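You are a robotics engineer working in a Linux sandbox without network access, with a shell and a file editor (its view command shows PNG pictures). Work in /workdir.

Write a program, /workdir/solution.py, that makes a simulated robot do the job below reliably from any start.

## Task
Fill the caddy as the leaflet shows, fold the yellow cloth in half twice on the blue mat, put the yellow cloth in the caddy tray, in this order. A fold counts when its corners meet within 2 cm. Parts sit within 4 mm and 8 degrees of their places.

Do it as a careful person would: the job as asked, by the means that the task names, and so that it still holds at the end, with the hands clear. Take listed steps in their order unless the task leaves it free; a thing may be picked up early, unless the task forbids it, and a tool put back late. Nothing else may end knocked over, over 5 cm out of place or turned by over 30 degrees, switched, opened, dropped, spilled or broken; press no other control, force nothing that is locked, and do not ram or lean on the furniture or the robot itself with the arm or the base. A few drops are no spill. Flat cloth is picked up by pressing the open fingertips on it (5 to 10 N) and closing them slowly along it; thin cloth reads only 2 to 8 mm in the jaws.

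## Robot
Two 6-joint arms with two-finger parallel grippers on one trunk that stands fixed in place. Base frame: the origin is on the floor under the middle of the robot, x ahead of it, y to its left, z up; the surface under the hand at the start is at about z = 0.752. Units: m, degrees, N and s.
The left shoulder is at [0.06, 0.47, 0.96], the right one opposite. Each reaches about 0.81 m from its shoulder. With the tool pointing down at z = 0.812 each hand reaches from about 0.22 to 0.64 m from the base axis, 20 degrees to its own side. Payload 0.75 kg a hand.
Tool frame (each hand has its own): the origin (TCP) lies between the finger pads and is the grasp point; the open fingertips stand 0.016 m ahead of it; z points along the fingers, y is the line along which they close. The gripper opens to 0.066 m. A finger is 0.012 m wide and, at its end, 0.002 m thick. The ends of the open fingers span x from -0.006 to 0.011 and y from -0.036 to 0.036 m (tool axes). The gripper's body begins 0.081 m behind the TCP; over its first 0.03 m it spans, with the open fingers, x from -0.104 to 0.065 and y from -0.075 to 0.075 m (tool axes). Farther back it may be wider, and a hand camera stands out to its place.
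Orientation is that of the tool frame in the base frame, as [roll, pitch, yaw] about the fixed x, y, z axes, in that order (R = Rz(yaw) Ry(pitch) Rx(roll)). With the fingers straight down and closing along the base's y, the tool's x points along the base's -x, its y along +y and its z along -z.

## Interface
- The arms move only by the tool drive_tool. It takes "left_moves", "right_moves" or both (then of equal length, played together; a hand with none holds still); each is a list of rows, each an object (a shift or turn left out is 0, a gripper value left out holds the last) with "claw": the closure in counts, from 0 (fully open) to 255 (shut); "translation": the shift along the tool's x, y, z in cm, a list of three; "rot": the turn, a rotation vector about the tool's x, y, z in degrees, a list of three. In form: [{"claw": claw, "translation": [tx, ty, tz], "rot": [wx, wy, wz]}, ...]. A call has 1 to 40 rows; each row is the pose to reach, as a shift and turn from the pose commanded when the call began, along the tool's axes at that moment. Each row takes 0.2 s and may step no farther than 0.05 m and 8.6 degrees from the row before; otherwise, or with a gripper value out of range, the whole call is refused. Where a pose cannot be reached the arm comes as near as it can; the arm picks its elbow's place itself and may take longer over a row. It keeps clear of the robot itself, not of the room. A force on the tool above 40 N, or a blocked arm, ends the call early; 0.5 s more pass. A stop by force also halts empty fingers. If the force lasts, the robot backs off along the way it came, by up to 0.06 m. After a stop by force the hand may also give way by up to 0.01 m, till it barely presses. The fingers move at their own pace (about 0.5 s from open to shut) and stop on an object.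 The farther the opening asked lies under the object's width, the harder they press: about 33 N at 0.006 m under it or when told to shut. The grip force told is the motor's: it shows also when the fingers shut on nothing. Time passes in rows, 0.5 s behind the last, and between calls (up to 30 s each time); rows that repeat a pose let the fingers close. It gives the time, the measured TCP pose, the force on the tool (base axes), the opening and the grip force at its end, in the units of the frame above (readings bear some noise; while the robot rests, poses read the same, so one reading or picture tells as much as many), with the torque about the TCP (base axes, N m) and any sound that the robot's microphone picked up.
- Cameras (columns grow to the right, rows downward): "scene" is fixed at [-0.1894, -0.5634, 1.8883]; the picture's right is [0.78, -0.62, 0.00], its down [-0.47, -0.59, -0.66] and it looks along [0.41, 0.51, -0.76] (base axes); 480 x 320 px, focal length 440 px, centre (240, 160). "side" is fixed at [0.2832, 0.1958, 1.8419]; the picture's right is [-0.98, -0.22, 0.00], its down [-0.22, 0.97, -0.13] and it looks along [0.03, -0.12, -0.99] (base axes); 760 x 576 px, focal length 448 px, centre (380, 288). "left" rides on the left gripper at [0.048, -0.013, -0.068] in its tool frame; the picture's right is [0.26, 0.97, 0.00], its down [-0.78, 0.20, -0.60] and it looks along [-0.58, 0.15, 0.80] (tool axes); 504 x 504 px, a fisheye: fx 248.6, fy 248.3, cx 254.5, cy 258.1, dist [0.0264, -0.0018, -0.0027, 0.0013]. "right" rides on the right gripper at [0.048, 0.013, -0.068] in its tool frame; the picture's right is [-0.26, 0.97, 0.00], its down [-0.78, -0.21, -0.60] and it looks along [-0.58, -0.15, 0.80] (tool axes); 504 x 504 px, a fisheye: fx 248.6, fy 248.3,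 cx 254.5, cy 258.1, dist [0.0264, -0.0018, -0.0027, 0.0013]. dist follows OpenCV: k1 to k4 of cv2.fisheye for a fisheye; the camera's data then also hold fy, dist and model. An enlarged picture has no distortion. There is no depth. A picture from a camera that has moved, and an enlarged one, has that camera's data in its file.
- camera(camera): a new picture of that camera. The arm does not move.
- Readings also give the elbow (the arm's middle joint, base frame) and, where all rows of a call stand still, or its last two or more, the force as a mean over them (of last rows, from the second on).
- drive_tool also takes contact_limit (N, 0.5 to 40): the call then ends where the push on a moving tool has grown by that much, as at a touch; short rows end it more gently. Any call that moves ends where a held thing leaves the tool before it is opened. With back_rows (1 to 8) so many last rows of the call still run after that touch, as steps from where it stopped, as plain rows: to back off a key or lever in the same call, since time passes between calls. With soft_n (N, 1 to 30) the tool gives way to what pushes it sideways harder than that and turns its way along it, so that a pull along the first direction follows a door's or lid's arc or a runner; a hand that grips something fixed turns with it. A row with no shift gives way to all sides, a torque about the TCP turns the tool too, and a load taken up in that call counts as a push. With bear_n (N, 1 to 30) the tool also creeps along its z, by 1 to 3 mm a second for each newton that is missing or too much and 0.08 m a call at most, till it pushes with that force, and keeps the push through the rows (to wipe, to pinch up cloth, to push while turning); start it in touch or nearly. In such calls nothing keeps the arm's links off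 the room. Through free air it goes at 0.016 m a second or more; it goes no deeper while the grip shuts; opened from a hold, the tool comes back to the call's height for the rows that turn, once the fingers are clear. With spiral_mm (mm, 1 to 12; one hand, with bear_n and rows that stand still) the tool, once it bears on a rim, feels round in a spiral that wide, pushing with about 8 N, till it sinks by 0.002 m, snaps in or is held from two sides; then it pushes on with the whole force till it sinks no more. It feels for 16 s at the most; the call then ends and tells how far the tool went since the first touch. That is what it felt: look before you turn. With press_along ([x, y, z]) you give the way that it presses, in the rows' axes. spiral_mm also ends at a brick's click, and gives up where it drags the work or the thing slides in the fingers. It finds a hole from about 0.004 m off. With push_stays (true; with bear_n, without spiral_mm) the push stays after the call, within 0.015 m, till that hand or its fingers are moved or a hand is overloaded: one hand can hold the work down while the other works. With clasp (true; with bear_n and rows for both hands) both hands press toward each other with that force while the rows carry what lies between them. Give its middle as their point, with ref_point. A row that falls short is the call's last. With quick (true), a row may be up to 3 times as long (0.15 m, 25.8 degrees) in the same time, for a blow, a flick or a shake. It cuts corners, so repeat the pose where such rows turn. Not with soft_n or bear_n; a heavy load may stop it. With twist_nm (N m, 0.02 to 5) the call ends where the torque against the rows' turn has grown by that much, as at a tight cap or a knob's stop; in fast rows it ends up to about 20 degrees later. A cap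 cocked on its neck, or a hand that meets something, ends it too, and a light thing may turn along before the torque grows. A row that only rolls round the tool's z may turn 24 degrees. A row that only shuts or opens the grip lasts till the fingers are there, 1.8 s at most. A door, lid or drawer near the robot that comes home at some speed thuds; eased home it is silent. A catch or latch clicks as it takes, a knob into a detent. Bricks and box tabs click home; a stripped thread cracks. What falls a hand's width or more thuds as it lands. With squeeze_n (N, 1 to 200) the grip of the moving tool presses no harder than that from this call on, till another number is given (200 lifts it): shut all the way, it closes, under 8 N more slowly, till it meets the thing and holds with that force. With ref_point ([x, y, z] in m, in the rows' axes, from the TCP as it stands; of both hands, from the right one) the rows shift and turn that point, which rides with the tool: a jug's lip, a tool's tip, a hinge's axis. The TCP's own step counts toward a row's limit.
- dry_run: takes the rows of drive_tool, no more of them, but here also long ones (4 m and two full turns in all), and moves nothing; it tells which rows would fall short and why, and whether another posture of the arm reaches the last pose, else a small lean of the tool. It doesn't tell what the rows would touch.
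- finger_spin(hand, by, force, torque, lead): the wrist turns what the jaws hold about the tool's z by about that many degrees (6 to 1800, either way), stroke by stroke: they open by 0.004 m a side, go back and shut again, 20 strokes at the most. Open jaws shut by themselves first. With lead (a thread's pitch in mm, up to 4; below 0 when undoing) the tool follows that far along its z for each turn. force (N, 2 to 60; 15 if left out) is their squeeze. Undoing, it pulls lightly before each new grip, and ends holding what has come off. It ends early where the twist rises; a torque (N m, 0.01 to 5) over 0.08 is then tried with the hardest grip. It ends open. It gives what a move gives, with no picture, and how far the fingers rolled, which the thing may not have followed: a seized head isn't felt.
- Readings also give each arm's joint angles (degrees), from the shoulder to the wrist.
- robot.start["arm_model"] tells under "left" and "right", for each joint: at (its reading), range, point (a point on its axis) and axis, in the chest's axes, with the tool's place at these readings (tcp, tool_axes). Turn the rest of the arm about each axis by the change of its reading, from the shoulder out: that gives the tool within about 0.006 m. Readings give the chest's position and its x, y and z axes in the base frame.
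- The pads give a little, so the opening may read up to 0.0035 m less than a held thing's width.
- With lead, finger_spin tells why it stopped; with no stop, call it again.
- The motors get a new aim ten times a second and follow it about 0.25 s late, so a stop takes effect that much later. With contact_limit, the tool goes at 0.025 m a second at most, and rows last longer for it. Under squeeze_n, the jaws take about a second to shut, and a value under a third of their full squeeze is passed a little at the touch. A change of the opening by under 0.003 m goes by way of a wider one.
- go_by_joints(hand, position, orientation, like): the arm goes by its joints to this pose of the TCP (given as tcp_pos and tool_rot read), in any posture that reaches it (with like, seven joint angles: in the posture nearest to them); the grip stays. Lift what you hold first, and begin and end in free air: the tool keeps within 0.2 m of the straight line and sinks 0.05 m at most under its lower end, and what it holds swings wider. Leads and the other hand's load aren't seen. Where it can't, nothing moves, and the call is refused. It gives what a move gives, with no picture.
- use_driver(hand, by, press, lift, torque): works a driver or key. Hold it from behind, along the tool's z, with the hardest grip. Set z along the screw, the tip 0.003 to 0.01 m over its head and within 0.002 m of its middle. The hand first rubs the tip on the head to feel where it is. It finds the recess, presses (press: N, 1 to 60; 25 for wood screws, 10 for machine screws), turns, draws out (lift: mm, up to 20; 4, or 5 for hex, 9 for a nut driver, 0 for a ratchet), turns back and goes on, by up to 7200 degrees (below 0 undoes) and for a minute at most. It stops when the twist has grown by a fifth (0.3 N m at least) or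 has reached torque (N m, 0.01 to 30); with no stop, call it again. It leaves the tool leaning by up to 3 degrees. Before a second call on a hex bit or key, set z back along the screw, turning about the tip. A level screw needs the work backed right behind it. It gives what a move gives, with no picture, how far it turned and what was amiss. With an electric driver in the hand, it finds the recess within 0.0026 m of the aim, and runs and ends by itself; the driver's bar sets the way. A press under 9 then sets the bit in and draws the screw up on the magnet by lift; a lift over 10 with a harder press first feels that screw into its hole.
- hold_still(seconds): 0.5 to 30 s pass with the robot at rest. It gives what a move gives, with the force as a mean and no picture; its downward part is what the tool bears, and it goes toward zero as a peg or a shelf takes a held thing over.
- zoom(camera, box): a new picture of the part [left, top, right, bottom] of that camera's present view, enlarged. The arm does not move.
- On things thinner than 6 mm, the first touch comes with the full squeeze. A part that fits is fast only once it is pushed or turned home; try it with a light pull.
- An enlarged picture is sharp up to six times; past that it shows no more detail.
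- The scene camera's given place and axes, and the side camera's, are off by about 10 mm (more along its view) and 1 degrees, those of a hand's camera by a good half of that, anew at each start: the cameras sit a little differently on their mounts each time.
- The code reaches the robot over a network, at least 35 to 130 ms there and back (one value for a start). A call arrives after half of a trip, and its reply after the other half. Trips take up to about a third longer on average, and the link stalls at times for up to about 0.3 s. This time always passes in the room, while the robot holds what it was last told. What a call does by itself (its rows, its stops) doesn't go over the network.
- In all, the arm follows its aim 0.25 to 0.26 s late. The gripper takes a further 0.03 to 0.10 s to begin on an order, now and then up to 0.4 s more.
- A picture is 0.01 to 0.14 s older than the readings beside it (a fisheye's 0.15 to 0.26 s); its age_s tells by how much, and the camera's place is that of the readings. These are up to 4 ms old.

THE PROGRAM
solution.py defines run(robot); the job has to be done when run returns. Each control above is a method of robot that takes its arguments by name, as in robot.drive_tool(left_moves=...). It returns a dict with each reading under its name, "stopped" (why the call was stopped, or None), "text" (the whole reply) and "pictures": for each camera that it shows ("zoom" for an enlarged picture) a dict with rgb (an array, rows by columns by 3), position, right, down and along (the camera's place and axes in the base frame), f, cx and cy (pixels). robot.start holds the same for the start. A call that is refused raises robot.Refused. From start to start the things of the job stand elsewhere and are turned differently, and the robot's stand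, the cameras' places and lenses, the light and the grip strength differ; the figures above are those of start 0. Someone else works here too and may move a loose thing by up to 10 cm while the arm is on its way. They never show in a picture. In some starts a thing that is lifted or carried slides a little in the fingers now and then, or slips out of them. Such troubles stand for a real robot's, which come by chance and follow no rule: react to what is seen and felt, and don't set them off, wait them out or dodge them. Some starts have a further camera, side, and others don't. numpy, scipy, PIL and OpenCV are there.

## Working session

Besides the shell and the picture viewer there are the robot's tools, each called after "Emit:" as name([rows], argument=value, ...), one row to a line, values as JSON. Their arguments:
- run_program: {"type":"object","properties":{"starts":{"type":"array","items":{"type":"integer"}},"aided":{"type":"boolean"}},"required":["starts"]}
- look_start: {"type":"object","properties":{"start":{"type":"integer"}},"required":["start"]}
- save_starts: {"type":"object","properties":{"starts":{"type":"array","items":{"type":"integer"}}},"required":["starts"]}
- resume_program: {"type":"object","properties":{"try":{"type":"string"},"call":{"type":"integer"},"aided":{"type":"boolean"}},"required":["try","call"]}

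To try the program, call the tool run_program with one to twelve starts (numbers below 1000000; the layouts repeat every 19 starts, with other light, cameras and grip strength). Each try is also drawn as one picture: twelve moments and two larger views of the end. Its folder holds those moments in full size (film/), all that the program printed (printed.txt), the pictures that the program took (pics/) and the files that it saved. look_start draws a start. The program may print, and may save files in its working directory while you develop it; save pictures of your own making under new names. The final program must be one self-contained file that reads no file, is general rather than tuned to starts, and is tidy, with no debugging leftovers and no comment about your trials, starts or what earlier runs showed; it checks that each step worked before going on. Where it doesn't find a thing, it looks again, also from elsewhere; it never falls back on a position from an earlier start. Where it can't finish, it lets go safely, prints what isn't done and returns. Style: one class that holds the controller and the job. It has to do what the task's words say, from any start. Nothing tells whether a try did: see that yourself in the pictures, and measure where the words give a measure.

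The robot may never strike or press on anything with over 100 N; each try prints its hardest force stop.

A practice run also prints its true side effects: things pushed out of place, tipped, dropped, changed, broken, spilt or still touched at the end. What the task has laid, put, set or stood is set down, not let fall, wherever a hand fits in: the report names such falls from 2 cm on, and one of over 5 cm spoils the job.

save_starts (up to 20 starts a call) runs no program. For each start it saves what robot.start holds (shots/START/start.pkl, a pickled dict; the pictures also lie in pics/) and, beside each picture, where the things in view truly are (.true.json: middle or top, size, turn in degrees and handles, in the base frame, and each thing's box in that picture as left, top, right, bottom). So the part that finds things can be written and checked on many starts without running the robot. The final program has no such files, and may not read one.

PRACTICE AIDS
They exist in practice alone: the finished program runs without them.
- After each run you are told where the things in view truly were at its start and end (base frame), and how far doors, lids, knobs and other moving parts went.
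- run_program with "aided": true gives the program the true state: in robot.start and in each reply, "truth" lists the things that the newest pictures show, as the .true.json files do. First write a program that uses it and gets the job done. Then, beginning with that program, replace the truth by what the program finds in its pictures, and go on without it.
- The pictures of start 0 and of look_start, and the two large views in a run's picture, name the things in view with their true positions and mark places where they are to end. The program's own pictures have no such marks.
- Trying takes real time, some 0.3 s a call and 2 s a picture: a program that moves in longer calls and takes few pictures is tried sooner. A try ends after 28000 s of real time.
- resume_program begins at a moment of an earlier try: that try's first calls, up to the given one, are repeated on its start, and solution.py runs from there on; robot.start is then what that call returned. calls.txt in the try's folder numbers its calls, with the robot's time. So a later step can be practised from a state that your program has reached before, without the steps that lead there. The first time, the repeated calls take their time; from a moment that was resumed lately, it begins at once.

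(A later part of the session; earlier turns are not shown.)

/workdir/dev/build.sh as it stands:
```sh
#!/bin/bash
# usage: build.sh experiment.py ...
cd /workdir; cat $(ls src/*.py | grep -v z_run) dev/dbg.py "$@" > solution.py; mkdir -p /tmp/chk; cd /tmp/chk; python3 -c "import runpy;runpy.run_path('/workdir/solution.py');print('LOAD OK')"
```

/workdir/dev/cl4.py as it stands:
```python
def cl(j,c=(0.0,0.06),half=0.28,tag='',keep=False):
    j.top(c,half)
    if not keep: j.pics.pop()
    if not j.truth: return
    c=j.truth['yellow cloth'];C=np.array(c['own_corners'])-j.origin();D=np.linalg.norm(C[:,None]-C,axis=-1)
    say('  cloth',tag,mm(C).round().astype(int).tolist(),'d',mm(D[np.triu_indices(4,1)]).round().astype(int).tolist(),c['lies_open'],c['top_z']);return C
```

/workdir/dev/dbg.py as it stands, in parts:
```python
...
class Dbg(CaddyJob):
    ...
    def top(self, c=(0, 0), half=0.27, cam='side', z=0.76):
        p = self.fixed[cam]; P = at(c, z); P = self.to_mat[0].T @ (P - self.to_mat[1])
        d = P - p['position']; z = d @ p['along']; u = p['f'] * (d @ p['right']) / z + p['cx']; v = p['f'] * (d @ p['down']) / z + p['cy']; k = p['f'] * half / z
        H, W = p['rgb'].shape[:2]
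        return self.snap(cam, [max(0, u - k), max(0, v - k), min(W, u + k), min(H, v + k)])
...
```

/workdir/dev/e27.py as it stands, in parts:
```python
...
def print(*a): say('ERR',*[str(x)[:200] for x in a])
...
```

```bash
cd /workdir; sed -i "s/        p = self.fixed\[cam\]; P = at(c, z)/        cam = cam if cam in self.fixed else 'scene'; p = self.fixed[cam]; P = at(c, z)/" dev/dbg.py; dev/build.sh dev/cl4.py dev/e27.py; cat > dev/lint.py <<'E'
import ast,builtins,sys,runpy
src=open('/workdir/solution.py').read();g=runpy.run_path('/workdir/solution.py');T=ast.parse(src)
stored={n.attr for n in ast.walk(T) if isinstance(n,ast.Attribute) and isinstance(n.ctx,ast.Store)}
C=g.get('Dbg',g['CaddyJob'])
for n in ast.walk(T):
    if isinstance(n,ast.Attribute) and isinstance(n.value,ast.Name) and n.value.id in('self','j') and not hasattr(C,n.attr) and n.attr not in stored: print('attr?',n.attr,n.lineno)
for f in ast.walk(T):
    if isinstance(f,ast.FunctionDef):
        loc={n.id for n in ast.walk(f) if isinstance(n,ast.Name) and isinstance(n.ctx,ast.Store)}|{n.arg for n in ast.walk(f) if isinstance(n,ast.arg)}|{n.name for n in ast.walk(f) if isinstance(n,(ast.FunctionDef,ast.ExceptHandler))}
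        f.loc=loc
        for c in ast.walk(f):
            if c is not f and isinstance(c,ast.FunctionDef): c.outer=getattr(c,'outer',set())|loc
        for n in ast.walk(f):
            if isinstance(n,ast.Name) and n.id not in loc|getattr(f,'outer',set()) and n.id not in g and not hasattr(builtins,n.id): print('name?',n.id,n.lineno)
E
echo 'python3 /workdir/dev/lint.py' >> dev/build.sh; dev/build.sh dev/cl4.py dev/e27.py
```

```text
LOAD OK
LOAD OK
name? glob 1612
```

Emit:
run_program(starts=[114,115,117,118,119,120,121,123,124,125,126,132], aided=true)

```text
start 114: the program crashed; ended at 8 s after 5 calls; force stops 0; side effects: none; picture: runs/036_start114/film.png
truly, at the start (base frame, m): screen mist bottle middle [0.328, 0.282, 0.806], turned -40.0 degrees; dusting brush middle [0.457, 0.287, 0.796], turned 64.0 degrees; swab box middle [0.379, 0.444, 0.79], turned 41.0 degrees; lens pen middle [0.291, 0.385, 0.796], turned -103.0 degrees; dropper bottle middle [0.282, 0.342, 0.793], turned -98.0 degrees; yellow cloth middle [0.582, 0.351, 0.767], its own corners [[0.47, 0.416, 0.751], [0.478, 0.311, 0.751], [0.663, 0.248, 0.751], [0.667, 0.454, 0.751]], 38% lying open; blue mat top [0.47, 0.04, 0.752], turned -90.0 degrees; caddy tray top [0.405, -0.27, 0.754], turned -90.0 degrees; cleaning caddy middle [0.433, -0.27, 0.767], turned -90.0 degrees
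truly, at the end (base frame, m): screen mist bottle middle [0.328, 0.282, 0.806], turned -40.0 degrees; dusting brush middle [0.457, 0.287, 0.796], turned 64.0 degrees; swab box middle [0.379, 0.444, 0.79], turned 41.0 degrees; lens pen middle [0.291, 0.385, 0.796], turned -103.0 degrees; dropper bottle middle [0.282, 0.342, 0.793], turned -98.0 degrees; yellow cloth middle [0.582, 0.351, 0.767], its own corners [[0.47, 0.416, 0.751], [0.478, 0.311, 0.751], [0.663, 0.248, 0.751], [0.667, 0.454, 0.751]], 38% lying open; blue mat top [0.47, 0.04, 0.752], turned -90.0 degrees; caddy tray top [0.405, -0.27, 0.754], turned -90.0 degrees; cleaning caddy middle [0.433, -0.27, 0.767], turned -90.0 degrees; leaflet middle [0.843, 0.029, 0.883], turned -97.0 degrees
Traceback (most recent call last):
  File "solution.py", line 1630, in run
    try: experiment(j)
         ~~~~~~~~~~^^^
  File "solution.py", line 1694, in experiment
    j.get_ready();j.fill_caddy();j.park(*HANDS);j.checkpoint('filled');j.dump();os.rename('log.pkl','items.pkl');del j.pics[:]
    ~~~~~~~~~~~^^
  File "solution.py", line 870, in get_ready
    image = self.look(hand)["image"]
            ~~~~~~~~~^^^^^^
  File "solution.py", line 755, in look
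    self.learn_pose(picture)
    ~~~~~~~~~~~~~~~^^^^^^^^^
  File "solution.py", line 1595, in learn_pose
    if p['edge_fit'] < 0.8 or np.linalg.norm(b[0] - a[0]) > 0.003: say('   look', p['n'], p['camera'], 'fit %.2f sur %.1f' % (p['edge_fit'], p.get('surprise', 0)), 'd', mm(b[0] - a[0]), np.degrees(turn_of(b[1] @ a[1].T)).round(2))
                                                                   ~~~^^^^^^^^^^^^^^^^^^^^^^^^^^^^^^^^^^^^^^^^^^^^^^^^^^^^^^^^^^^^^^^^^^^^^^^^^^^^^^^^^^^^^^^^^^^^^^^^^^^^^^^^^^^^^^^^^^^^^^^^^^^^^^^^^^^^^^^^^^^^^^^^^^^^^^^^^^^^^^^^
  File "solution.py", line 1574, in say
    def say(*a): print(*a, file=OUT, flush=True)
                 ~~~~~^^^^^^^^^^^^^^^^^^^^^^^^^^
TypeError: print() got an unexpected keyword argument 'file'

During handling of the above exception, another exception occurred:

Traceback (most recent call last):
  File "solution.py", line 1631, in run
    except Exception: say(traceback.format_exc()); print('EXC')
                      ~~~^^^^^^^^^^^^^^^^^^^^^^^^
  File "solution.py", line 1574, in say
    def say(*a): print(*a, file=OUT, flush=True)
                 ~~~~~^^^^^^^^^^^^^^^^^^^^^^^^^^
TypeError: print() got an unexpected keyword argument 'file'

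start 115: the program crashed; ended at 7 s after 5 calls; force stops 0; side effects: none; picture: runs/036_start115/film.png
truly, at the start (base frame, m): screen mist bottle middle [0.451, 0.296, 0.806], turned -11.0 degrees; dusting brush middle [0.399, 0.148, 0.798], turned -103.0 degrees; swab box middle [0.361, 0.344, 0.79], turned 110.0 degrees; lens pen middle [0.292, 0.3, 0.796], turned -77.0 degrees; dropper bottle middle [0.359, 0.263, 0.793], turned -81.0 degrees; yellow cloth middle [0.555, 0.356, 0.767], its own corners [[0.454, 0.421, 0.751], [0.464, 0.313, 0.751], [0.621, 0.26, 0.751], [0.624, 0.382, 0.805]], 30% lying open; blue mat top [0.47, 0.04, 0.752], turned -90.0 degrees; caddy tray top [0.405, -0.27, 0.754], turned -90.0 degrees; cleaning caddy middle [0.433, -0.27, 0.767], turned -90.0 degrees
truly, at the end (base frame, m): screen mist bottle middle [0.451, 0.296, 0.806], turned -11.0 degrees; dusting brush middle [0.399, 0.148, 0.798], turned -103.0 degrees; swab box middle [0.361, 0.344, 0.79], turned 110.0 degrees; lens pen middle [0.292, 0.3, 0.796], turned -77.0 degrees; dropper bottle middle [0.359, 0.263, 0.793], turned -81.0 degrees; yellow cloth middle [0.555, 0.356, 0.767], its own corners [[0.454, 0.421, 0.751], [0.464, 0.313, 0.751], [0.621, 0.26, 0.751], [0.624, 0.382, 0.805]], 30% lying open; blue mat top [0.47, 0.04, 0.752], turned -90.0 degrees; caddy tray top [0.405, -0.27, 0.754], turned -90.0 degrees; cleaning caddy middle [0.433, -0.27, 0.767], turned -90.0 degrees
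Traceback (most recent call last):
  File "solution.py", line 1630, in run
    try: experiment(j)
         ~~~~~~~~~~^^^
  File "solution.py", line 1694, in experiment
    j.get_ready();j.fill_caddy();j.park(*HANDS);j.checkpoint('filled');j.dump();os.rename('log.pkl','items.pkl');del j.pics[:]
    ~~~~~~~~~~~^^
  File "solution.py", line 870, in get_ready
    image = self.look(hand)["image"]
            ~~~~~~~~~^^^^^^
  File "solution.py", line 755, in look
    self.learn_pose(picture)
    ~~~~~~~~~~~~~~~^^^^^^^^^
  File "solution.py", line 1595, in learn_pose
    if p['edge_fit'] < 0.8 or np.linalg.norm(b[0] - a[0]) > 0.003: say('   look', p['n'], p['camera'], 'fit %.2f sur %.1f' % (p['edge_fit'], p.get('surprise', 0)), 'd', mm(b[0] - a[0]), np.degrees(turn_of(b[1] @ a[1].T)).round(2))
                                                                   ~~~^^^^^^^^^^^^^^^^^^^^^^^^^^^^^^^^^^^^^^^^^^^^^^^^^^^^^^^^^^^^^^^^^^^^^^^^^^^^^^^^^^^^^^^^^^^^^^^^^^^^^^^^^^^^^^^^^^^^^^^^^^^^^^^^^^^^^^^^^^^^^^^^^^^^^^^^^^^^^^^^
  File "solution.py", line 1574, in say
    def say(*a): print(*a, file=OUT, flush=True)
                 ~~~~~^^^^^^^^^^^^^^^^^^^^^^^^^^
TypeError: print() got an unexpected keyword argument 'file'

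During handling of the above exception, another exception occurred:

Traceback (most recent call last):
  File "solution.py", line 1631, in run
    except Exception: say(traceback.format_exc()); print('EXC')
                      ~~~^^^^^^^^^^^^^^^^^^^^^^^^
  File "solution.py", line 1574, in say
    def say(*a): print(*a, file=OUT, flush=True)
                 ~~~~~^^^^^^^^^^^^^^^^^^^^^^^^^^
TypeError: print() got an unexpected keyword argument 'file'

start 117: the program crashed; ended at 6 s after 5 calls; force stops 0; side effects: none; picture: runs/036_start117/film.png
truly, at the start (base frame, m): screen mist bottle middle [0.319, 0.275, 0.806], turned 108.0 degrees; dusting brush middle [0.279, 0.461, 0.796], turned -12.0 degrees; swab box middle [0.307, 0.341, 0.79], turned 126.0 degrees; lens pen middle [0.364, 0.424, 0.796], turned -70.0 degrees; dropper bottle middle [0.374, 0.321, 0.793], turned -69.0 degrees; yellow cloth middle [0.585, 0.385, 0.767], its own corners [[0.476, 0.425, 0.757], [0.505, 0.346, 0.751], [0.647, 0.308, 0.751], [0.627, 0.471, 0.769]], 32% lying open; blue mat top [0.47, 0.04, 0.752], turned -90.0 degrees; caddy tray top [0.405, -0.27, 0.754], turned -90.0 degrees; cleaning caddy middle [0.433, -0.27, 0.767], turned -90.0 degrees
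truly, at the end (base frame, m): screen mist bottle middle [0.319, 0.275, 0.806], turned 108.0 degrees; dusting brush middle [0.279, 0.461, 0.796], turned -12.0 degrees; swab box middle [0.307, 0.341, 0.79], turned 126.0 degrees; lens pen middle [0.364, 0.424, 0.796], turned -70.0 degrees; dropper bottle middle [0.374, 0.321, 0.793], turned -69.0 degrees; yellow cloth middle [0.585, 0.385, 0.767], its own corners [[0.476, 0.425, 0.757], [0.505, 0.346, 0.751], [0.647, 0.308, 0.751], [0.627, 0.471, 0.769]], 32% lying open; blue mat top [0.47, 0.04, 0.752], turned -90.0 degrees; caddy tray top [0.405, -0.27, 0.754], turned -90.0 degrees; cleaning caddy middle [0.433, -0.27, 0.767], turned -90.0 degrees; leaflet middle [0.82, -0.065, 0.883], turned -77.0 degrees
Traceback (most recent call last):
  File "solution.py", line 1630, in run
    try: experiment(j)
         ~~~~~~~~~~^^^
  File "solution.py", line 1694, in experiment
    j.get_ready();j.fill_caddy();j.park(*HANDS);j.checkpoint('filled');j.dump();os.rename('log.pkl','items.pkl');del j.pics[:]
    ~~~~~~~~~~~^^
  File "solution.py", line 870, in get_ready
    image = self.look(hand)["image"]
            ~~~~~~~~~^^^^^^
  File "solution.py", line 755, in look
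    self.learn_pose(picture)
    ~~~~~~~~~~~~~~~^^^^^^^^^
  File "solution.py", line 1595, in learn_pose
    if p['edge_fit'] < 0.8 or np.linalg.norm(b[0] - a[0]) > 0.003: say('   look', p['n'], p['camera'], 'fit %.2f sur %.1f' % (p['edge_fit'], p.get('surprise', 0)), 'd', mm(b[0] - a[0]), np.degrees(turn_of(b[1] @ a[1].T)).round(2))
                                                                   ~~~^^^^^^^^^^^^^^^^^^^^^^^^^^^^^^^^^^^^^^^^^^^^^^^^^^^^^^^^^^^^^^^^^^^^^^^^^^^^^^^^^^^^^^^^^^^^^^^^^^^^^^^^^^^^^^^^^^^^^^^^^^^^^^^^^^^^^^^^^^^^^^^^^^^^^^^^^^^^^^^^
  File "solution.py", line 1574, in say
    def say(*a): print(*a, file=OUT, flush=True)
                 ~~~~~^^^^^^^^^^^^^^^^^^^^^^^^^^
TypeError: print() got an unexpected keyword argument 'file'

During handling of the above exception, another exception occurred:

Traceback (most recent call last):
  File "solution.py", line 1631, in run
    except Exception: say(traceback.format_exc()); print('EXC')
                      ~~~^^^^^^^^^^^^^^^^^^^^^^^^
  File "solution.py", line 1574, in say
    def say(*a): print(*a, file=OUT, flush=True)
                 ~~~~~^^^^^^^^^^^^^^^^^^^^^^^^^^
TypeError: print() got an unexpected keyword argument 'file'

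start 118: the program crashed; ended at 8 s after 5 calls; force stops 0; side effects: none; picture: runs/036_start118/film.png
truly, at the start (base frame, m): screen mist bottle middle [0.397, 0.139, 0.808], turned -129.0 degrees; dusting brush middle [0.408, 0.43, 0.796], turned 9.0 degrees; swab box middle [0.342, 0.28, 0.79], turned -170.0 degrees; lens pen middle [0.348, 0.427, 0.796], turned -99.0 degrees; dropper bottle middle [0.309, 0.351, 0.793], turned 77.0 degrees; yellow cloth middle [0.568, 0.377, 0.768], its own corners [[0.455, 0.386, 0.757], [0.493, 0.346, 0.751], [0.641, 0.327, 0.751], [0.588, 0.479, 0.774]], 28% lying open; blue mat top [0.47, 0.04, 0.752], turned -90.0 degrees; caddy tray top [0.405, -0.27, 0.754], turned -90.0 degrees; cleaning caddy middle [0.433, -0.27, 0.767], turned -90.0 degrees
truly, at the end (base frame, m): screen mist bottle middle [0.397, 0.139, 0.808], turned -129.0 degrees; dusting brush middle [0.408, 0.43, 0.796], turned 9.0 degrees; swab box middle [0.342, 0.28, 0.79], turned -170.0 degrees; lens pen middle [0.348, 0.427, 0.796], turned -99.0 degrees; dropper bottle middle [0.309, 0.351, 0.793], turned 77.0 degrees; yellow cloth middle [0.568, 0.377, 0.768], its own corners [[0.455, 0.386, 0.757], [0.493, 0.346, 0.751], [0.641, 0.327, 0.751], [0.588, 0.479, 0.774]], 28% lying open; blue mat top [0.47, 0.04, 0.752], turned -90.0 degrees; caddy tray top [0.405, -0.27, 0.754], turned -90.0 degrees; cleaning caddy middle [0.433, -0.27, 0.767], turned -90.0 degrees; leaflet middle [0.809, -0.028, 0.883], turned -98.0 degrees
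Traceback (most recent call last):
  File "solution.py", line 1630, in run
    try: experiment(j)
         ~~~~~~~~~~^^^
  File "solution.py", line 1694, in experiment
    j.get_ready();j.fill_caddy();j.park(*HANDS);j.checkpoint('filled');j.dump();os.rename('log.pkl','items.pkl');del j.pics[:]
    ~~~~~~~~~~~^^
  File "solution.py", line 870, in get_ready
    image = self.look(hand)["image"]
            ~~~~~~~~~^^^^^^
  File "solution.py", line 755, in look
    self.learn_pose(picture)
    ~~~~~~~~~~~~~~~^^^^^^^^^
  File "solution.py", line 1595, in learn_pose
    if p['edge_fit'] < 0.8 or np.linalg.norm(b[0] - a[0]) > 0.003: say('   look', p['n'], p['camera'], 'fit %.2f sur %.1f' % (p['edge_fit'], p.get('surprise', 0)), 'd', mm(b[0] - a[0]), np.degrees(turn_of(b[1] @ a[1].T)).round(2))
                                                                   ~~~^^^^^^^^^^^^^^^^^^^^^^^^^^^^^^^^^^^^^^^^^^^^^^^^^^^^^^^^^^^^^^^^^^^^^^^^^^^^^^^^^^^^^^^^^^^^^^^^^^^^^^^^^^^^^^^^^^^^^^^^^^^^^^^^^^^^^^^^^^^^^^^^^^^^^^^^^^^^^^^^
  File "solution.py", line 1574, in say
    def say(*a): print(*a, file=OUT, flush=True)
                 ~~~~~^^^^^^^^^^^^^^^^^^^^^^^^^^
TypeError: print() got an unexpected keyword argument 'file'

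During handling of the above exception, another exception occurred:

Traceback (most recent call last):
  File "solution.py", line 1631, in run
    except Exception: say(traceback.format_exc()); print('EXC')
                      ~~~^^^^^^^^^^^^^^^^^^^^^^^^
  File "solution.py", line 1574, in say
    def say(*a): print(*a, file=OUT, flush=True)
                 ~~~~~^^^^^^^^^^^^^^^^^^^^^^^^^^
TypeError: print() got an unexpected keyword argument 'file'

start 119: the program crashed; ended at 7 s after 5 calls; force stops 0; side effects: none; picture: runs/036_start119/film.png
truly, at the start (base frame, m): screen mist bottle middle [0.352, 0.346, 0.806], turned 40.0 degrees; dusting brush middle [0.432, 0.201, 0.798], turned 20.0 degrees; swab box middle [0.32, 0.443, 0.79], turned 56.0 degrees; lens pen middle [0.459, 0.452, 0.796], turned -94.0 degrees; dropper bottle middle [0.412, 0.281, 0.793], turned 120.0 degrees; yellow cloth middle [0.546, 0.358, 0.771], its own corners [[0.448, 0.422, 0.761], [0.464, 0.307, 0.751], [0.607, 0.245, 0.751], [0.543, 0.381, 0.806]], 27% lying open; blue mat top [0.47, 0.04, 0.752], turned -90.0 degrees; caddy tray top [0.405, -0.27, 0.754], turned -90.0 degrees; cleaning caddy middle [0.433, -0.27, 0.767], turned -90.0 degrees
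truly, at the end (base frame, m): screen mist bottle middle [0.352, 0.346, 0.806], turned 40.0 degrees; dusting brush middle [0.432, 0.201, 0.798], turned 20.0 degrees; swab box middle [0.32, 0.443, 0.79], turned 56.0 degrees; lens pen middle [0.459, 0.452, 0.796], turned -94.0 degrees; dropper bottle middle [0.412, 0.281, 0.793], turned 120.0 degrees; yellow cloth middle [0.546, 0.358, 0.771], its own corners [[0.448, 0.422, 0.761], [0.464, 0.307, 0.751], [0.607, 0.245, 0.751], [0.543, 0.381, 0.806]], 27% lying open; blue mat top [0.47, 0.04, 0.752], turned -90.0 degrees; caddy tray top [0.405, -0.27, 0.754], turned -90.0 degrees; cleaning caddy middle [0.433, -0.27, 0.767], turned -90.0 degrees
Traceback (most recent call last):
  File "solution.py", line 1630, in run
    try: experiment(j)
         ~~~~~~~~~~^^^
  File "solution.py", line 1694, in experiment
    j.get_ready();j.fill_caddy();j.park(*HANDS);j.checkpoint('filled');j.dump();os.rename('log.pkl','items.pkl');del j.pics[:]
    ~~~~~~~~~~~^^
  File "solution.py", line 870, in get_ready
    image = self.look(hand)["image"]
            ~~~~~~~~~^^^^^^
  File "solution.py", line 755, in look
    self.learn_pose(picture)
    ~~~~~~~~~~~~~~~^^^^^^^^^
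  File "solution.py", line 1595, in learn_pose
    if p['edge_fit'] < 0.8 or np.linalg.norm(b[0] - a[0]) > 0.003: say('   look', p['n'], p['camera'], 'fit %.2f sur %.1f' % (p['edge_fit'], p.get('surprise', 0)), 'd', mm(b[0] - a[0]), np.degrees(turn_of(b[1] @ a[1].T)).round(2))
                                                                   ~~~^^^^^^^^^^^^^^^^^^^^^^^^^^^^^^^^^^^^^^^^^^^^^^^^^^^^^^^^^^^^^^^^^^^^^^^^^^^^^^^^^^^^^^^^^^^^^^^^^^^^^^^^^^^^^^^^^^^^^^^^^^^^^^^^^^^^^^^^^^^^^^^^^^^^^^^^^^^^^^^^
  File "solution.py", line 1574, in say
    def say(*a): print(*a, file=OUT, flush=True)
                 ~~~~~^^^^^^^^^^^^^^^^^^^^^^^^^^
TypeError: print() got an unexpected keyword argument 'file'

During handling of the above exception, another exception occurred:

Traceback (most recent call last):
  File "solution.py", line 1631, in run
    except Exception: say(traceback.format_exc()); print('EXC')
                      ~~~^^^^^^^^^^^^^^^^^^^^^^^^
  File "solution.py", line 1574, in say
    def say(*a): print(*a, file=OUT, flush=True)
                 ~~~~~^^^^^^^^^^^^^^^^^^^^^^^^^^
TypeError: print() got an unexpected keyword argument 'file'

start 120: the program crashed; ended at 10 s after 8 calls; force stops 0; side effects: none; picture: runs/036_start120/film.png
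truly, at the start (base frame, m): screen mist bottle middle [0.437, 0.314, 0.806], turned 14.0 degrees; dusting brush middle [0.35, 0.344, 0.796], turned 71.0 degrees; swab box middle [0.427, 0.429, 0.79], turned -172.0 degrees; lens pen middle [0.49, 0.274, 0.796], turned -92.0 degrees; dropper bottle middle [0.278, 0.436, 0.793], turned -10.0 degrees; yellow cloth middle [0.563, 0.367, 0.765], its own corners [[0.469, 0.422, 0.751], [0.485, 0.322, 0.751], [0.628, 0.254, 0.751], [0.522, 0.437, 0.754]], 27% lying open; blue mat top [0.47, 0.04, 0.752], turned -90.0 degrees; caddy tray top [0.405, -0.27, 0.754], turned -90.0 degrees; cleaning caddy middle [0.433, -0.27, 0.767], turned -90.0 degrees
truly, at the end (base frame, m): screen mist bottle middle [0.437, 0.314, 0.806], turned 14.0 degrees; dusting brush middle [0.35, 0.344, 0.796], turned 71.0 degrees; swab box middle [0.427, 0.429, 0.79], turned -172.0 degrees; lens pen middle [0.49, 0.274, 0.796], turned -92.0 degrees; dropper bottle middle [0.278, 0.436, 0.793], turned -10.0 degrees; yellow cloth middle [0.563, 0.367, 0.765], its own corners [[0.469, 0.422, 0.751], [0.485, 0.322, 0.751], [0.628, 0.254, 0.751], [0.522, 0.437, 0.754]], 27% lying open; blue mat top [0.47, 0.04, 0.752], turned -90.0 degrees; caddy tray top [0.405, -0.27, 0.754], turned -90.0 degrees; cleaning caddy middle [0.433, -0.27, 0.767], turned -90.0 degrees; leaflet middle [0.81, 0.064, 0.883], turned -83.0 degrees
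Traceback (most recent call last):
  File "solution.py", line 1630, in run
    try: experiment(j)
         ~~~~~~~~~~^^^
  File "solution.py", line 1694, in experiment
    j.get_ready();j.fill_caddy();j.park(*HANDS);j.checkpoint('filled');j.dump();os.rename('log.pkl','items.pkl');del j.pics[:]
    ~~~~~~~~~~~^^
  File "solution.py", line 870, in get_ready
    image = self.look(hand)["image"]
            ~~~~~~~~~^^^^^^
  File "solution.py", line 755, in look
    self.learn_pose(picture)
    ~~~~~~~~~~~~~~~^^^^^^^^^
  File "solution.py", line 1595, in learn_pose
    if p['edge_fit'] < 0.8 or np.linalg.norm(b[0] - a[0]) > 0.003: say('   look', p['n'], p['camera'], 'fit %.2f sur %.1f' % (p['edge_fit'], p.get('surprise', 0)), 'd', mm(b[0] - a[0]), np.degrees(turn_of(b[1] @ a[1].T)).round(2))
                                                                   ~~~^^^^^^^^^^^^^^^^^^^^^^^^^^^^^^^^^^^^^^^^^^^^^^^^^^^^^^^^^^^^^^^^^^^^^^^^^^^^^^^^^^^^^^^^^^^^^^^^^^^^^^^^^^^^^^^^^^^^^^^^^^^^^^^^^^^^^^^^^^^^^^^^^^^^^^^^^^^^^^^^
  File "solution.py", line 1574, in say
    def say(*a): print(*a, file=OUT, flush=True)
                 ~~~~~^^^^^^^^^^^^^^^^^^^^^^^^^^
TypeError: print() got an unexpected keyword argument 'file'

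During handling of the above exception, another exception occurred:

Traceback (most recent call last):
  File "solution.py", line 1631, in run
    except Exception: say(traceback.format_exc()); print('EXC')
                      ~~~^^^^^^^^^^^^^^^^^^^^^^^^
  File "solution.py", line 1574, in say
    def say(*a): print(*a, file=OUT, flush=True)
                 ~~~~~^^^^^^^^^^^^^^^^^^^^^^^^^^
TypeError: print() got an unexpected keyword argument 'file'

start 121: the program crashed; ended at 7 s after 5 calls; force stops 0; side effects: none; picture: runs/036_start121/film.png
truly, at the start (base frame, m): screen mist bottle middle [0.328, 0.137, 0.808], turned -43.0 degrees; dusting brush middle [0.274, 0.294, 0.796], turned -72.0 degrees; swab box middle [0.334, 0.259, 0.79], turned -111.0 degrees; lens pen middle [0.464, 0.374, 0.796], turned -89.0 degrees; dropper bottle middle [0.396, 0.298, 0.793], turned 156.0 degrees; yellow cloth middle [0.565, 0.364, 0.767], its own corners [[0.459, 0.415, 0.759], [0.502, 0.349, 0.751], [0.641, 0.293, 0.751], [0.637, 0.472, 0.751]], 27% lying open; blue mat top [0.47, 0.04, 0.752], turned -90.0 degrees; caddy tray top [0.405, -0.27, 0.754], turned -90.0 degrees; cleaning caddy middle [0.433, -0.27, 0.767], turned -90.0 degrees
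truly, at the end (base frame, m): screen mist bottle middle [0.328, 0.137, 0.808], turned -43.0 degrees; dusting brush middle [0.274, 0.294, 0.796], turned -72.0 degrees; swab box middle [0.334, 0.259, 0.79], turned -111.0 degrees; lens pen middle [0.464, 0.374, 0.796], turned -89.0 degrees; dropper bottle middle [0.396, 0.298, 0.793], turned 156.0 degrees; yellow cloth middle [0.565, 0.364, 0.767], its own corners [[0.459, 0.415, 0.759], [0.502, 0.349, 0.751], [0.641, 0.293, 0.751], [0.637, 0.472, 0.751]], 27% lying open; blue mat top [0.47, 0.04, 0.752], turned -90.0 degrees; caddy tray top [0.405, -0.27, 0.754], turned -90.0 degrees; cleaning caddy middle [0.433, -0.27, 0.767], turned -90.0 degrees
Traceback (most recent call last):
  File "solution.py", line 1630, in run
    try: experiment(j)
         ~~~~~~~~~~^^^
  File "solution.py", line 1694, in experiment
    j.get_ready();j.fill_caddy();j.park(*HANDS);j.checkpoint('filled');j.dump();os.rename('log.pkl','items.pkl');del j.pics[:]
    ~~~~~~~~~~~^^
  File "solution.py", line 870, in get_ready
    image = self.look(hand)["image"]
            ~~~~~~~~~^^^^^^
  File "solution.py", line 755, in look
    self.learn_pose(picture)
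    ~~~~~~~~~~~~~~~^^^^^^^^^
  File "solution.py", line 1595, in learn_pose
    if p['edge_fit'] < 0.8 or np.linalg.norm(b[0] - a[0]) > 0.003: say('   look', p['n'], p['camera'], 'fit %.2f sur %.1f' % (p['edge_fit'], p.get('surprise', 0)), 'd', mm(b[0] - a[0]), np.degrees(turn_of(b[1] @ a[1].T)).round(2))
                                                                   ~~~^^^^^^^^^^^^^^^^^^^^^^^^^^^^^^^^^^^^^^^^^^^^^^^^^^^^^^^^^^^^^^^^^^^^^^^^^^^^^^^^^^^^^^^^^^^^^^^^^^^^^^^^^^^^^^^^^^^^^^^^^^^^^^^^^^^^^^^^^^^^^^^^^^^^^^^^^^^^^^^^
  File "solution.py", line 1574, in say
    def say(*a): print(*a, file=OUT, flush=True)
                 ~~~~~^^^^^^^^^^^^^^^^^^^^^^^^^^
TypeError: print() got an unexpected keyword argument 'file'

During handling of the above exception, another exception occurred:

Traceback (most recent call last):
  File "solution.py", line 1631, in run
    except Exception: say(traceback.format_exc()); print('EXC')
                      ~~~^^^^^^^^^^^^^^^^^^^^^^^^
  File "solution.py", line 1574, in say
    def say(*a): print(*a, file=OUT, flush=True)
                 ~~~~~^^^^^^^^^^^^^^^^^^^^^^^^^^
TypeError: print() got an unexpected keyword argument 'file'

start 123: the program crashed; ended at 8 s after 5 calls; force stops 0; side effects: none; picture: runs/036_start123/film.png
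truly, at the start (base frame, m): screen mist bottle middle [0.329, 0.314, 0.806], turned 25.0 degrees; dusting brush middle [0.288, 0.4, 0.796], turned -148.0 degrees; swab box middle [0.272, 0.264, 0.79], turned 23.0 degrees; lens pen middle [0.276, 0.343, 0.796], turned -79.0 degrees; dropper bottle middle [0.355, 0.259, 0.793], turned 159.0 degrees; yellow cloth middle [0.568, 0.346, 0.768], its own corners [[0.46, 0.405, 0.753], [0.487, 0.303, 0.751], [0.605, 0.237, 0.751], [0.634, 0.371, 0.788]], 29% lying open; blue mat top [0.47, 0.04, 0.752], turned -90.0 degrees; caddy tray top [0.405, -0.27, 0.754], turned -90.0 degrees; cleaning caddy middle [0.433, -0.27, 0.767], turned -90.0 degrees
truly, at the end (base frame, m): screen mist bottle middle [0.329, 0.314, 0.806], turned 25.0 degrees; dusting brush middle [0.288, 0.4, 0.796], turned -148.0 degrees; swab box middle [0.272, 0.264, 0.79], turned 23.0 degrees; lens pen middle [0.276, 0.343, 0.796], turned -79.0 degrees; dropper bottle middle [0.355, 0.259, 0.793], turned 159.0 degrees; yellow cloth middle [0.568, 0.346, 0.768], its own corners [[0.46, 0.405, 0.753], [0.487, 0.303, 0.751], [0.605, 0.237, 0.751], [0.634, 0.371, 0.788]], 29% lying open; blue mat top [0.47, 0.04, 0.752], turned -90.0 degrees; caddy tray top [0.405, -0.27, 0.754], turned -90.0 degrees; cleaning caddy middle [0.433, -0.27, 0.767], turned -90.0 degrees
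Traceback (most recent call last):
  File "solution.py", line 1630, in run
    try: experiment(j)
         ~~~~~~~~~~^^^
  File "solution.py", line 1694, in experiment
    j.get_ready();j.fill_caddy();j.park(*HANDS);j.checkpoint('filled');j.dump();os.rename('log.pkl','items.pkl');del j.pics[:]
    ~~~~~~~~~~~^^
  File "solution.py", line 870, in get_ready
    image = self.look(hand)["image"]
            ~~~~~~~~~^^^^^^
  File "solution.py", line 755, in look
    self.learn_pose(picture)
    ~~~~~~~~~~~~~~~^^^^^^^^^
  File "solution.py", line 1595, in learn_pose
    if p['edge_fit'] < 0.8 or np.linalg.norm(b[0] - a[0]) > 0.003: say('   look', p['n'], p['camera'], 'fit %.2f sur %.1f' % (p['edge_fit'], p.get('surprise', 0)), 'd', mm(b[0] - a[0]), np.degrees(turn_of(b[1] @ a[1].T)).round(2))
                                                                   ~~~^^^^^^^^^^^^^^^^^^^^^^^^^^^^^^^^^^^^^^^^^^^^^^^^^^^^^^^^^^^^^^^^^^^^^^^^^^^^^^^^^^^^^^^^^^^^^^^^^^^^^^^^^^^^^^^^^^^^^^^^^^^^^^^^^^^^^^^^^^^^^^^^^^^^^^^^^^^^^^^^
  File "solution.py", line 1574, in say
    def say(*a): print(*a, file=OUT, flush=True)
                 ~~~~~^^^^^^^^^^^^^^^^^^^^^^^^^^
TypeError: print() got an unexpected keyword argument 'file'

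During handling of the above exception, another exception occurred:

Traceback (most recent call last):
  File "solution.py", line 1631, in run
    except Exception: say(traceback.format_exc()); print('EXC')
                      ~~~^^^^^^^^^^^^^^^^^^^^^^^^
  File "solution.py", line 1574, in say
    def say(*a): print(*a, file=OUT, flush=True)
                 ~~~~~^^^^^^^^^^^^^^^^^^^^^^^^^^
TypeError: print() got an unexpected keyword argument 'file'

start 124: the program crashed; ended at 8 s after 5 calls; force stops 0; side effects: none; picture: runs/036_start124/film.png
truly, at the start (base frame, m): screen mist bottle middle [0.403, 0.138, 0.808], turned -22.0 degrees; dusting brush middle [0.422, 0.327, 0.796], turned 44.0 degrees; swab box middle [0.335, 0.204, 0.792], turned -7.0 degrees; lens pen middle [0.332, 0.379, 0.796], turned -97.0 degrees; dropper bottle middle [0.283, 0.397, 0.793], turned 42.0 degrees; yellow cloth middle [0.556, 0.401, 0.768], its own corners [[0.439, 0.462, 0.751], [0.469, 0.364, 0.751], [0.645, 0.335, 0.751], [0.61, 0.493, 0.751]], 33% lying open; blue mat top [0.47, 0.09, 0.752], turned -90.0 degrees; caddy tray top [0.405, -0.22, 0.754], turned -90.0 degrees; cleaning caddy middle [0.433, -0.22, 0.767], turned -90.0 degrees
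truly, at the end (base frame, m): screen mist bottle middle [0.403, 0.138, 0.808], turned -22.0 degrees; dusting brush middle [0.422, 0.327, 0.796], turned 44.0 degrees; swab box middle [0.335, 0.204, 0.792], turned -7.0 degrees; lens pen middle [0.332, 0.379, 0.796], turned -97.0 degrees; dropper bottle middle [0.283, 0.397, 0.793], turned 42.0 degrees; yellow cloth middle [0.556, 0.401, 0.768], its own corners [[0.439, 0.462, 0.751], [0.469, 0.364, 0.751], [0.645, 0.335, 0.751], [0.61, 0.493, 0.751]], 33% lying open; blue mat top [0.47, 0.09, 0.752], turned -90.0 degrees; caddy tray top [0.405, -0.22, 0.754], turned -90.0 degrees; cleaning caddy middle [0.433, -0.22, 0.767], turned -90.0 degrees; leaflet middle [0.818, 0.004, 0.883], turned -98.0 degrees
Traceback (most recent call last):
  File "solution.py", line 1630, in run
    try: experiment(j)
         ~~~~~~~~~~^^^
  File "solution.py", line 1694, in experiment
    j.get_ready();j.fill_caddy();j.park(*HANDS);j.checkpoint('filled');j.dump();os.rename('log.pkl','items.pkl');del j.pics[:]
    ~~~~~~~~~~~^^
  File "solution.py", line 870, in get_ready
    image = self.look(hand)["image"]
            ~~~~~~~~~^^^^^^
  File "solution.py", line 755, in look
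    self.learn_pose(picture)
    ~~~~~~~~~~~~~~~^^^^^^^^^
  File "solution.py", line 1595, in learn_pose
    if p['edge_fit'] < 0.8 or np.linalg.norm(b[0] - a[0]) > 0.003: say('   look', p['n'], p['camera'], 'fit %.2f sur %.1f' % (p['edge_fit'], p.get('surprise', 0)), 'd', mm(b[0] - a[0]), np.degrees(turn_of(b[1] @ a[1].T)).round(2))
                                                                   ~~~^^^^^^^^^^^^^^^^^^^^^^^^^^^^^^^^^^^^^^^^^^^^^^^^^^^^^^^^^^^^^^^^^^^^^^^^^^^^^^^^^^^^^^^^^^^^^^^^^^^^^^^^^^^^^^^^^^^^^^^^^^^^^^^^^^^^^^^^^^^^^^^^^^^^^^^^^^^^^^^^
  File "solution.py", line 1574, in say
    def say(*a): print(*a, file=OUT, flush=True)
                 ~~~~~^^^^^^^^^^^^^^^^^^^^^^^^^^
TypeError: print() got an unexpected keyword argument 'file'

During handling of the above exception, another exception occurred:

Traceback (most recent call last):
  File "solution.py", line 1631, in run
    except Exception: say(traceback.format_exc()); print('EXC')
                      ~~~^^^^^^^^^^^^^^^^^^^^^^^^
  File "solution.py", line 1574, in say
    def say(*a): print(*a, file=OUT, flush=True)
                 ~~~~~^^^^^^^^^^^^^^^^^^^^^^^^^^
TypeError: print() got an unexpected keyword argument 'file'

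start 125: the program crashed; ended at 7 s after 5 calls; force stops 0; side effects: none; picture: runs/036_start125/film.png
truly, at the start (base frame, m): screen mist bottle middle [0.392, 0.364, 0.806], turned -75.0 degrees; dusting brush middle [0.398, 0.25, 0.796], turned 111.0 degrees; swab box middle [0.37, 0.425, 0.79], turned -139.0 degrees; lens pen middle [0.278, 0.266, 0.796], turned -86.0 degrees; dropper bottle middle [0.353, 0.07, 0.795], turned -131.0 degrees; yellow cloth middle [0.51, 0.315, 0.771], its own corners [[0.427, 0.397, 0.751], [0.447, 0.278, 0.751], [0.562, 0.232, 0.751], [0.518, 0.426, 0.756]], 24% lying open; blue mat top [0.42, -0.01, 0.752], turned -90.0 degrees; caddy tray top [0.355, -0.32, 0.754], turned -90.0 degrees; cleaning caddy middle [0.383, -0.32, 0.767], turned -90.0 degrees
truly, at the end (base frame, m): screen mist bottle middle [0.392, 0.364, 0.806], turned -75.0 degrees; dusting brush middle [0.398, 0.25, 0.796], turned 111.0 degrees; swab box middle [0.37, 0.425, 0.79], turned -139.0 degrees; lens pen middle [0.278, 0.266, 0.796], turned -86.0 degrees; dropper bottle middle [0.353, 0.07, 0.795], turned -131.0 degrees; yellow cloth middle [0.51, 0.315, 0.771], its own corners [[0.427, 0.397, 0.751], [0.447, 0.278, 0.751], [0.562, 0.232, 0.751], [0.518, 0.426, 0.756]], 24% lying open; blue mat top [0.42, -0.01, 0.752], turned -90.0 degrees; caddy tray top [0.355, -0.32, 0.754], turned -90.0 degrees; cleaning caddy middle [0.383, -0.32, 0.767], turned -90.0 degrees
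Traceback (most recent call last):
  File "solution.py", line 1630, in run
    try: experiment(j)
         ~~~~~~~~~~^^^
  File "solution.py", line 1694, in experiment
    j.get_ready();j.fill_caddy();j.park(*HANDS);j.checkpoint('filled');j.dump();os.rename('log.pkl','items.pkl');del j.pics[:]
    ~~~~~~~~~~~^^
  File "solution.py", line 870, in get_ready
    image = self.look(hand)["image"]
            ~~~~~~~~~^^^^^^
  File "solution.py", line 755, in look
    self.learn_pose(picture)
    ~~~~~~~~~~~~~~~^^^^^^^^^
  File "solution.py", line 1595, in learn_pose
    if p['edge_fit'] < 0.8 or np.linalg.norm(b[0] - a[0]) > 0.003: say('   look', p['n'], p['camera'], 'fit %.2f sur %.1f' % (p['edge_fit'], p.get('surprise', 0)), 'd', mm(b[0] - a[0]), np.degrees(turn_of(b[1] @ a[1].T)).round(2))
                                                                   ~~~^^^^^^^^^^^^^^^^^^^^^^^^^^^^^^^^^^^^^^^^^^^^^^^^^^^^^^^^^^^^^^^^^^^^^^^^^^^^^^^^^^^^^^^^^^^^^^^^^^^^^^^^^^^^^^^^^^^^^^^^^^^^^^^^^^^^^^^^^^^^^^^^^^^^^^^^^^^^^^^^
  File "solution.py", line 1574, in say
    def say(*a): print(*a, file=OUT, flush=True)
                 ~~~~~^^^^^^^^^^^^^^^^^^^^^^^^^^
TypeError: print() got an unexpected keyword argument 'file'

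During handling of the above exception, another exception occurred:

Traceback (most recent call last):
  File "solution.py", line 1631, in run
    except Exception: say(traceback.format_exc()); print('EXC')
                      ~~~^^^^^^^^^^^^^^^^^^^^^^^^
  File "solution.py", line 1574, in say
    def say(*a): print(*a, file=OUT, flush=True)
                 ~~~~~^^^^^^^^^^^^^^^^^^^^^^^^^^
TypeError: print() got an unexpected keyword argument 'file'

start 126: the program crashed; ended at 7 s after 5 calls; force stops 0; side effects: none; picture: runs/036_start126/film.png
truly, at the start (base frame, m): screen mist bottle middle [0.416, 0.317, 0.806], turned -24.0 degrees; dusting brush middle [0.297, 0.366, 0.796], turned 112.0 degrees; swab box middle [0.29, 0.263, 0.79], turned 45.0 degrees; lens pen middle [0.397, 0.414, 0.796], turned -84.0 degrees; dropper bottle middle [0.339, 0.253, 0.793], turned -88.0 degrees; yellow cloth middle [0.555, 0.346, 0.768], its own corners [[0.446, 0.407, 0.751], [0.489, 0.307, 0.751], [0.615, 0.236, 0.751], [0.535, 0.402, 0.789]], 30% lying open; blue mat top [0.47, 0.04, 0.752], turned -90.0 degrees; caddy tray top [0.405, -0.27, 0.754], turned -90.0 degrees; cleaning caddy middle [0.433, -0.27, 0.767], turned -90.0 degrees
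truly, at the end (base frame, m): screen mist bottle middle [0.416, 0.317, 0.806], turned -24.0 degrees; dusting brush middle [0.297, 0.366, 0.796], turned 112.0 degrees; swab box middle [0.29, 0.263, 0.79], turned 45.0 degrees; lens pen middle [0.397, 0.414, 0.796], turned -84.0 degrees; dropper bottle middle [0.339, 0.253, 0.793], turned -88.0 degrees; yellow cloth middle [0.555, 0.346, 0.768], its own corners [[0.446, 0.407, 0.751], [0.489, 0.307, 0.751], [0.615, 0.236, 0.751], [0.535, 0.402, 0.789]], 30% lying open; blue mat top [0.47, 0.04, 0.752], turned -90.0 degrees; caddy tray top [0.405, -0.27, 0.754], turned -90.0 degrees; cleaning caddy middle [0.433, -0.27, 0.767], turned -90.0 degrees
Traceback (most recent call last):
  File "solution.py", line 1630, in run
    try: experiment(j)
         ~~~~~~~~~~^^^
  File "solution.py", line 1694, in experiment
    j.get_ready();j.fill_caddy();j.park(*HANDS);j.checkpoint('filled');j.dump();os.rename('log.pkl','items.pkl');del j.pics[:]
    ~~~~~~~~~~~^^
  File "solution.py", line 870, in get_ready
    image = self.look(hand)["image"]
            ~~~~~~~~~^^^^^^
  File "solution.py", line 755, in look
    self.learn_pose(picture)
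    ~~~~~~~~~~~~~~~^^^^^^^^^
  File "solution.py", line 1595, in learn_pose
    if p['edge_fit'] < 0.8 or np.linalg.norm(b[0] - a[0]) > 0.003: say('   look', p['n'], p['camera'], 'fit %.2f sur %.1f' % (p['edge_fit'], p.get('surprise', 0)), 'd', mm(b[0] - a[0]), np.degrees(turn_of(b[1] @ a[1].T)).round(2))
                                                                   ~~~^^^^^^^^^^^^^^^^^^^^^^^^^^^^^^^^^^^^^^^^^^^^^^^^^^^^^^^^^^^^^^^^^^^^^^^^^^^^^^^^^^^^^^^^^^^^^^^^^^^^^^^^^^^^^^^^^^^^^^^^^^^^^^^^^^^^^^^^^^^^^^^^^^^^^^^^^^^^^^^^
  File "solution.py", line 1574, in say
    def say(*a): print(*a, file=OUT, flush=True)
                 ~~~~~^^^^^^^^^^^^^^^^^^^^^^^^^^
TypeError: print() got an unexpected keyword argument 'file'

During handling of the above exception, another exception occurred:

Traceback (most recent call last):
  File "solution.py", line 1631, in run
    except Exception: say(traceback.format_exc()); print('EXC')
                      ~~~^^^^^^^^^^^^^^^^^^^^^^^^
  File "solution.py", line 1574, in say
    def say(*a): print(*a, file=OUT, flush=True)
                 ~~~~~^^^^^^^^^^^^^^^^^^^^^^^^^^
TypeError: print() got an unexpected keyword argument 'file'

start 132: the program crashed; ended at 8 s after 5 calls; force stops 0; side effects: none; picture: runs/036_start132/film.png
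truly, at the start (base frame, m): screen mist bottle middle [0.467, 0.236, 0.808], turned 46.0 degrees; dusting brush middle [0.317, 0.398, 0.796], turned 86.0 degrees; swab box middle [0.29, 0.506, 0.79], turned 117.0 degrees; lens pen middle [0.34, 0.5, 0.796], turned -83.0 degrees; dropper bottle middle [0.372, 0.375, 0.793], turned -39.0 degrees; yellow cloth middle [0.508, 0.421, 0.769], its own corners [[0.396, 0.459, 0.757], [0.432, 0.383, 0.751], [0.561, 0.335, 0.751], [0.571, 0.525, 0.751]], 34% lying open; blue mat top [0.42, 0.09, 0.752], turned -90.0 degrees; caddy tray top [0.355, -0.22, 0.754], turned -90.0 degrees; cleaning caddy middle [0.383, -0.22, 0.767], turned -90.0 degrees
truly, at the end (base frame, m): screen mist bottle middle [0.467, 0.236, 0.808], turned 46.0 degrees; dusting brush middle [0.317, 0.398, 0.796], turned 86.0 degrees; swab box middle [0.29, 0.506, 0.79], turned 117.0 degrees; lens pen middle [0.34, 0.5, 0.796], turned -83.0 degrees; dropper bottle middle [0.372, 0.375, 0.793], turned -39.0 degrees; yellow cloth middle [0.508, 0.421, 0.769], its own corners [[0.396, 0.459, 0.757], [0.432, 0.383, 0.751], [0.561, 0.335, 0.751], [0.571, 0.525, 0.751]], 34% lying open; blue mat top [0.42, 0.09, 0.752], turned -90.0 degrees; caddy tray top [0.355, -0.22, 0.754], turned -90.0 degrees; cleaning caddy middle [0.383, -0.22, 0.767], turned -90.0 degrees
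Traceback (most recent call last):
  File "solution.py", line 1630, in run
    try: experiment(j)
         ~~~~~~~~~~^^^
  File "solution.py", line 1694, in experiment
    j.get_ready();j.fill_caddy();j.park(*HANDS);j.checkpoint('filled');j.dump();os.rename('log.pkl','items.pkl');del j.pics[:]
    ~~~~~~~~~~~^^
  File "solution.py", line 870, in get_ready
    image = self.look(hand)["image"]
            ~~~~~~~~~^^^^^^
  File "solution.py", line 755, in look
    self.learn_pose(picture)
    ~~~~~~~~~~~~~~~^^^^^^^^^
  File "solution.py", line 1595, in learn_pose
    if p['edge_fit'] < 0.8 or np.linalg.norm(b[0] - a[0]) > 0.003: say('   look', p['n'], p['camera'], 'fit %.2f sur %.1f' % (p['edge_fit'], p.get('surprise', 0)), 'd', mm(b[0] - a[0]), np.degrees(turn_of(b[1] @ a[1].T)).round(2))
                                                                   ~~~^^^^^^^^^^^^^^^^^^^^^^^^^^^^^^^^^^^^^^^^^^^^^^^^^^^^^^^^^^^^^^^^^^^^^^^^^^^^^^^^^^^^^^^^^^^^^^^^^^^^^^^^^^^^^^^^^^^^^^^^^^^^^^^^^^^^^^^^^^^^^^^^^^^^^^^^^^^^^^^^
  File "solution.py", line 1574, in say
    def say(*a): print(*a, file=OUT, flush=True)
                 ~~~~~^^^^^^^^^^^^^^^^^^^^^^^^^^
TypeError: print() got an unexpected keyword argument 'file'

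During handling of the above exception, another exception occurred:

Traceback (most recent call last):
  File "solution.py", line 1631, in run
    except Exception: say(traceback.format_exc()); print('EXC')
                      ~~~^^^^^^^^^^^^^^^^^^^^^^^^
  File "solution.py", line 1574, in say
    def say(*a): print(*a, file=OUT, flush=True)
                 ~~~~~^^^^^^^^^^^^^^^^^^^^^^^^^^
TypeError: print() got an unexpected keyword argument 'file'
```

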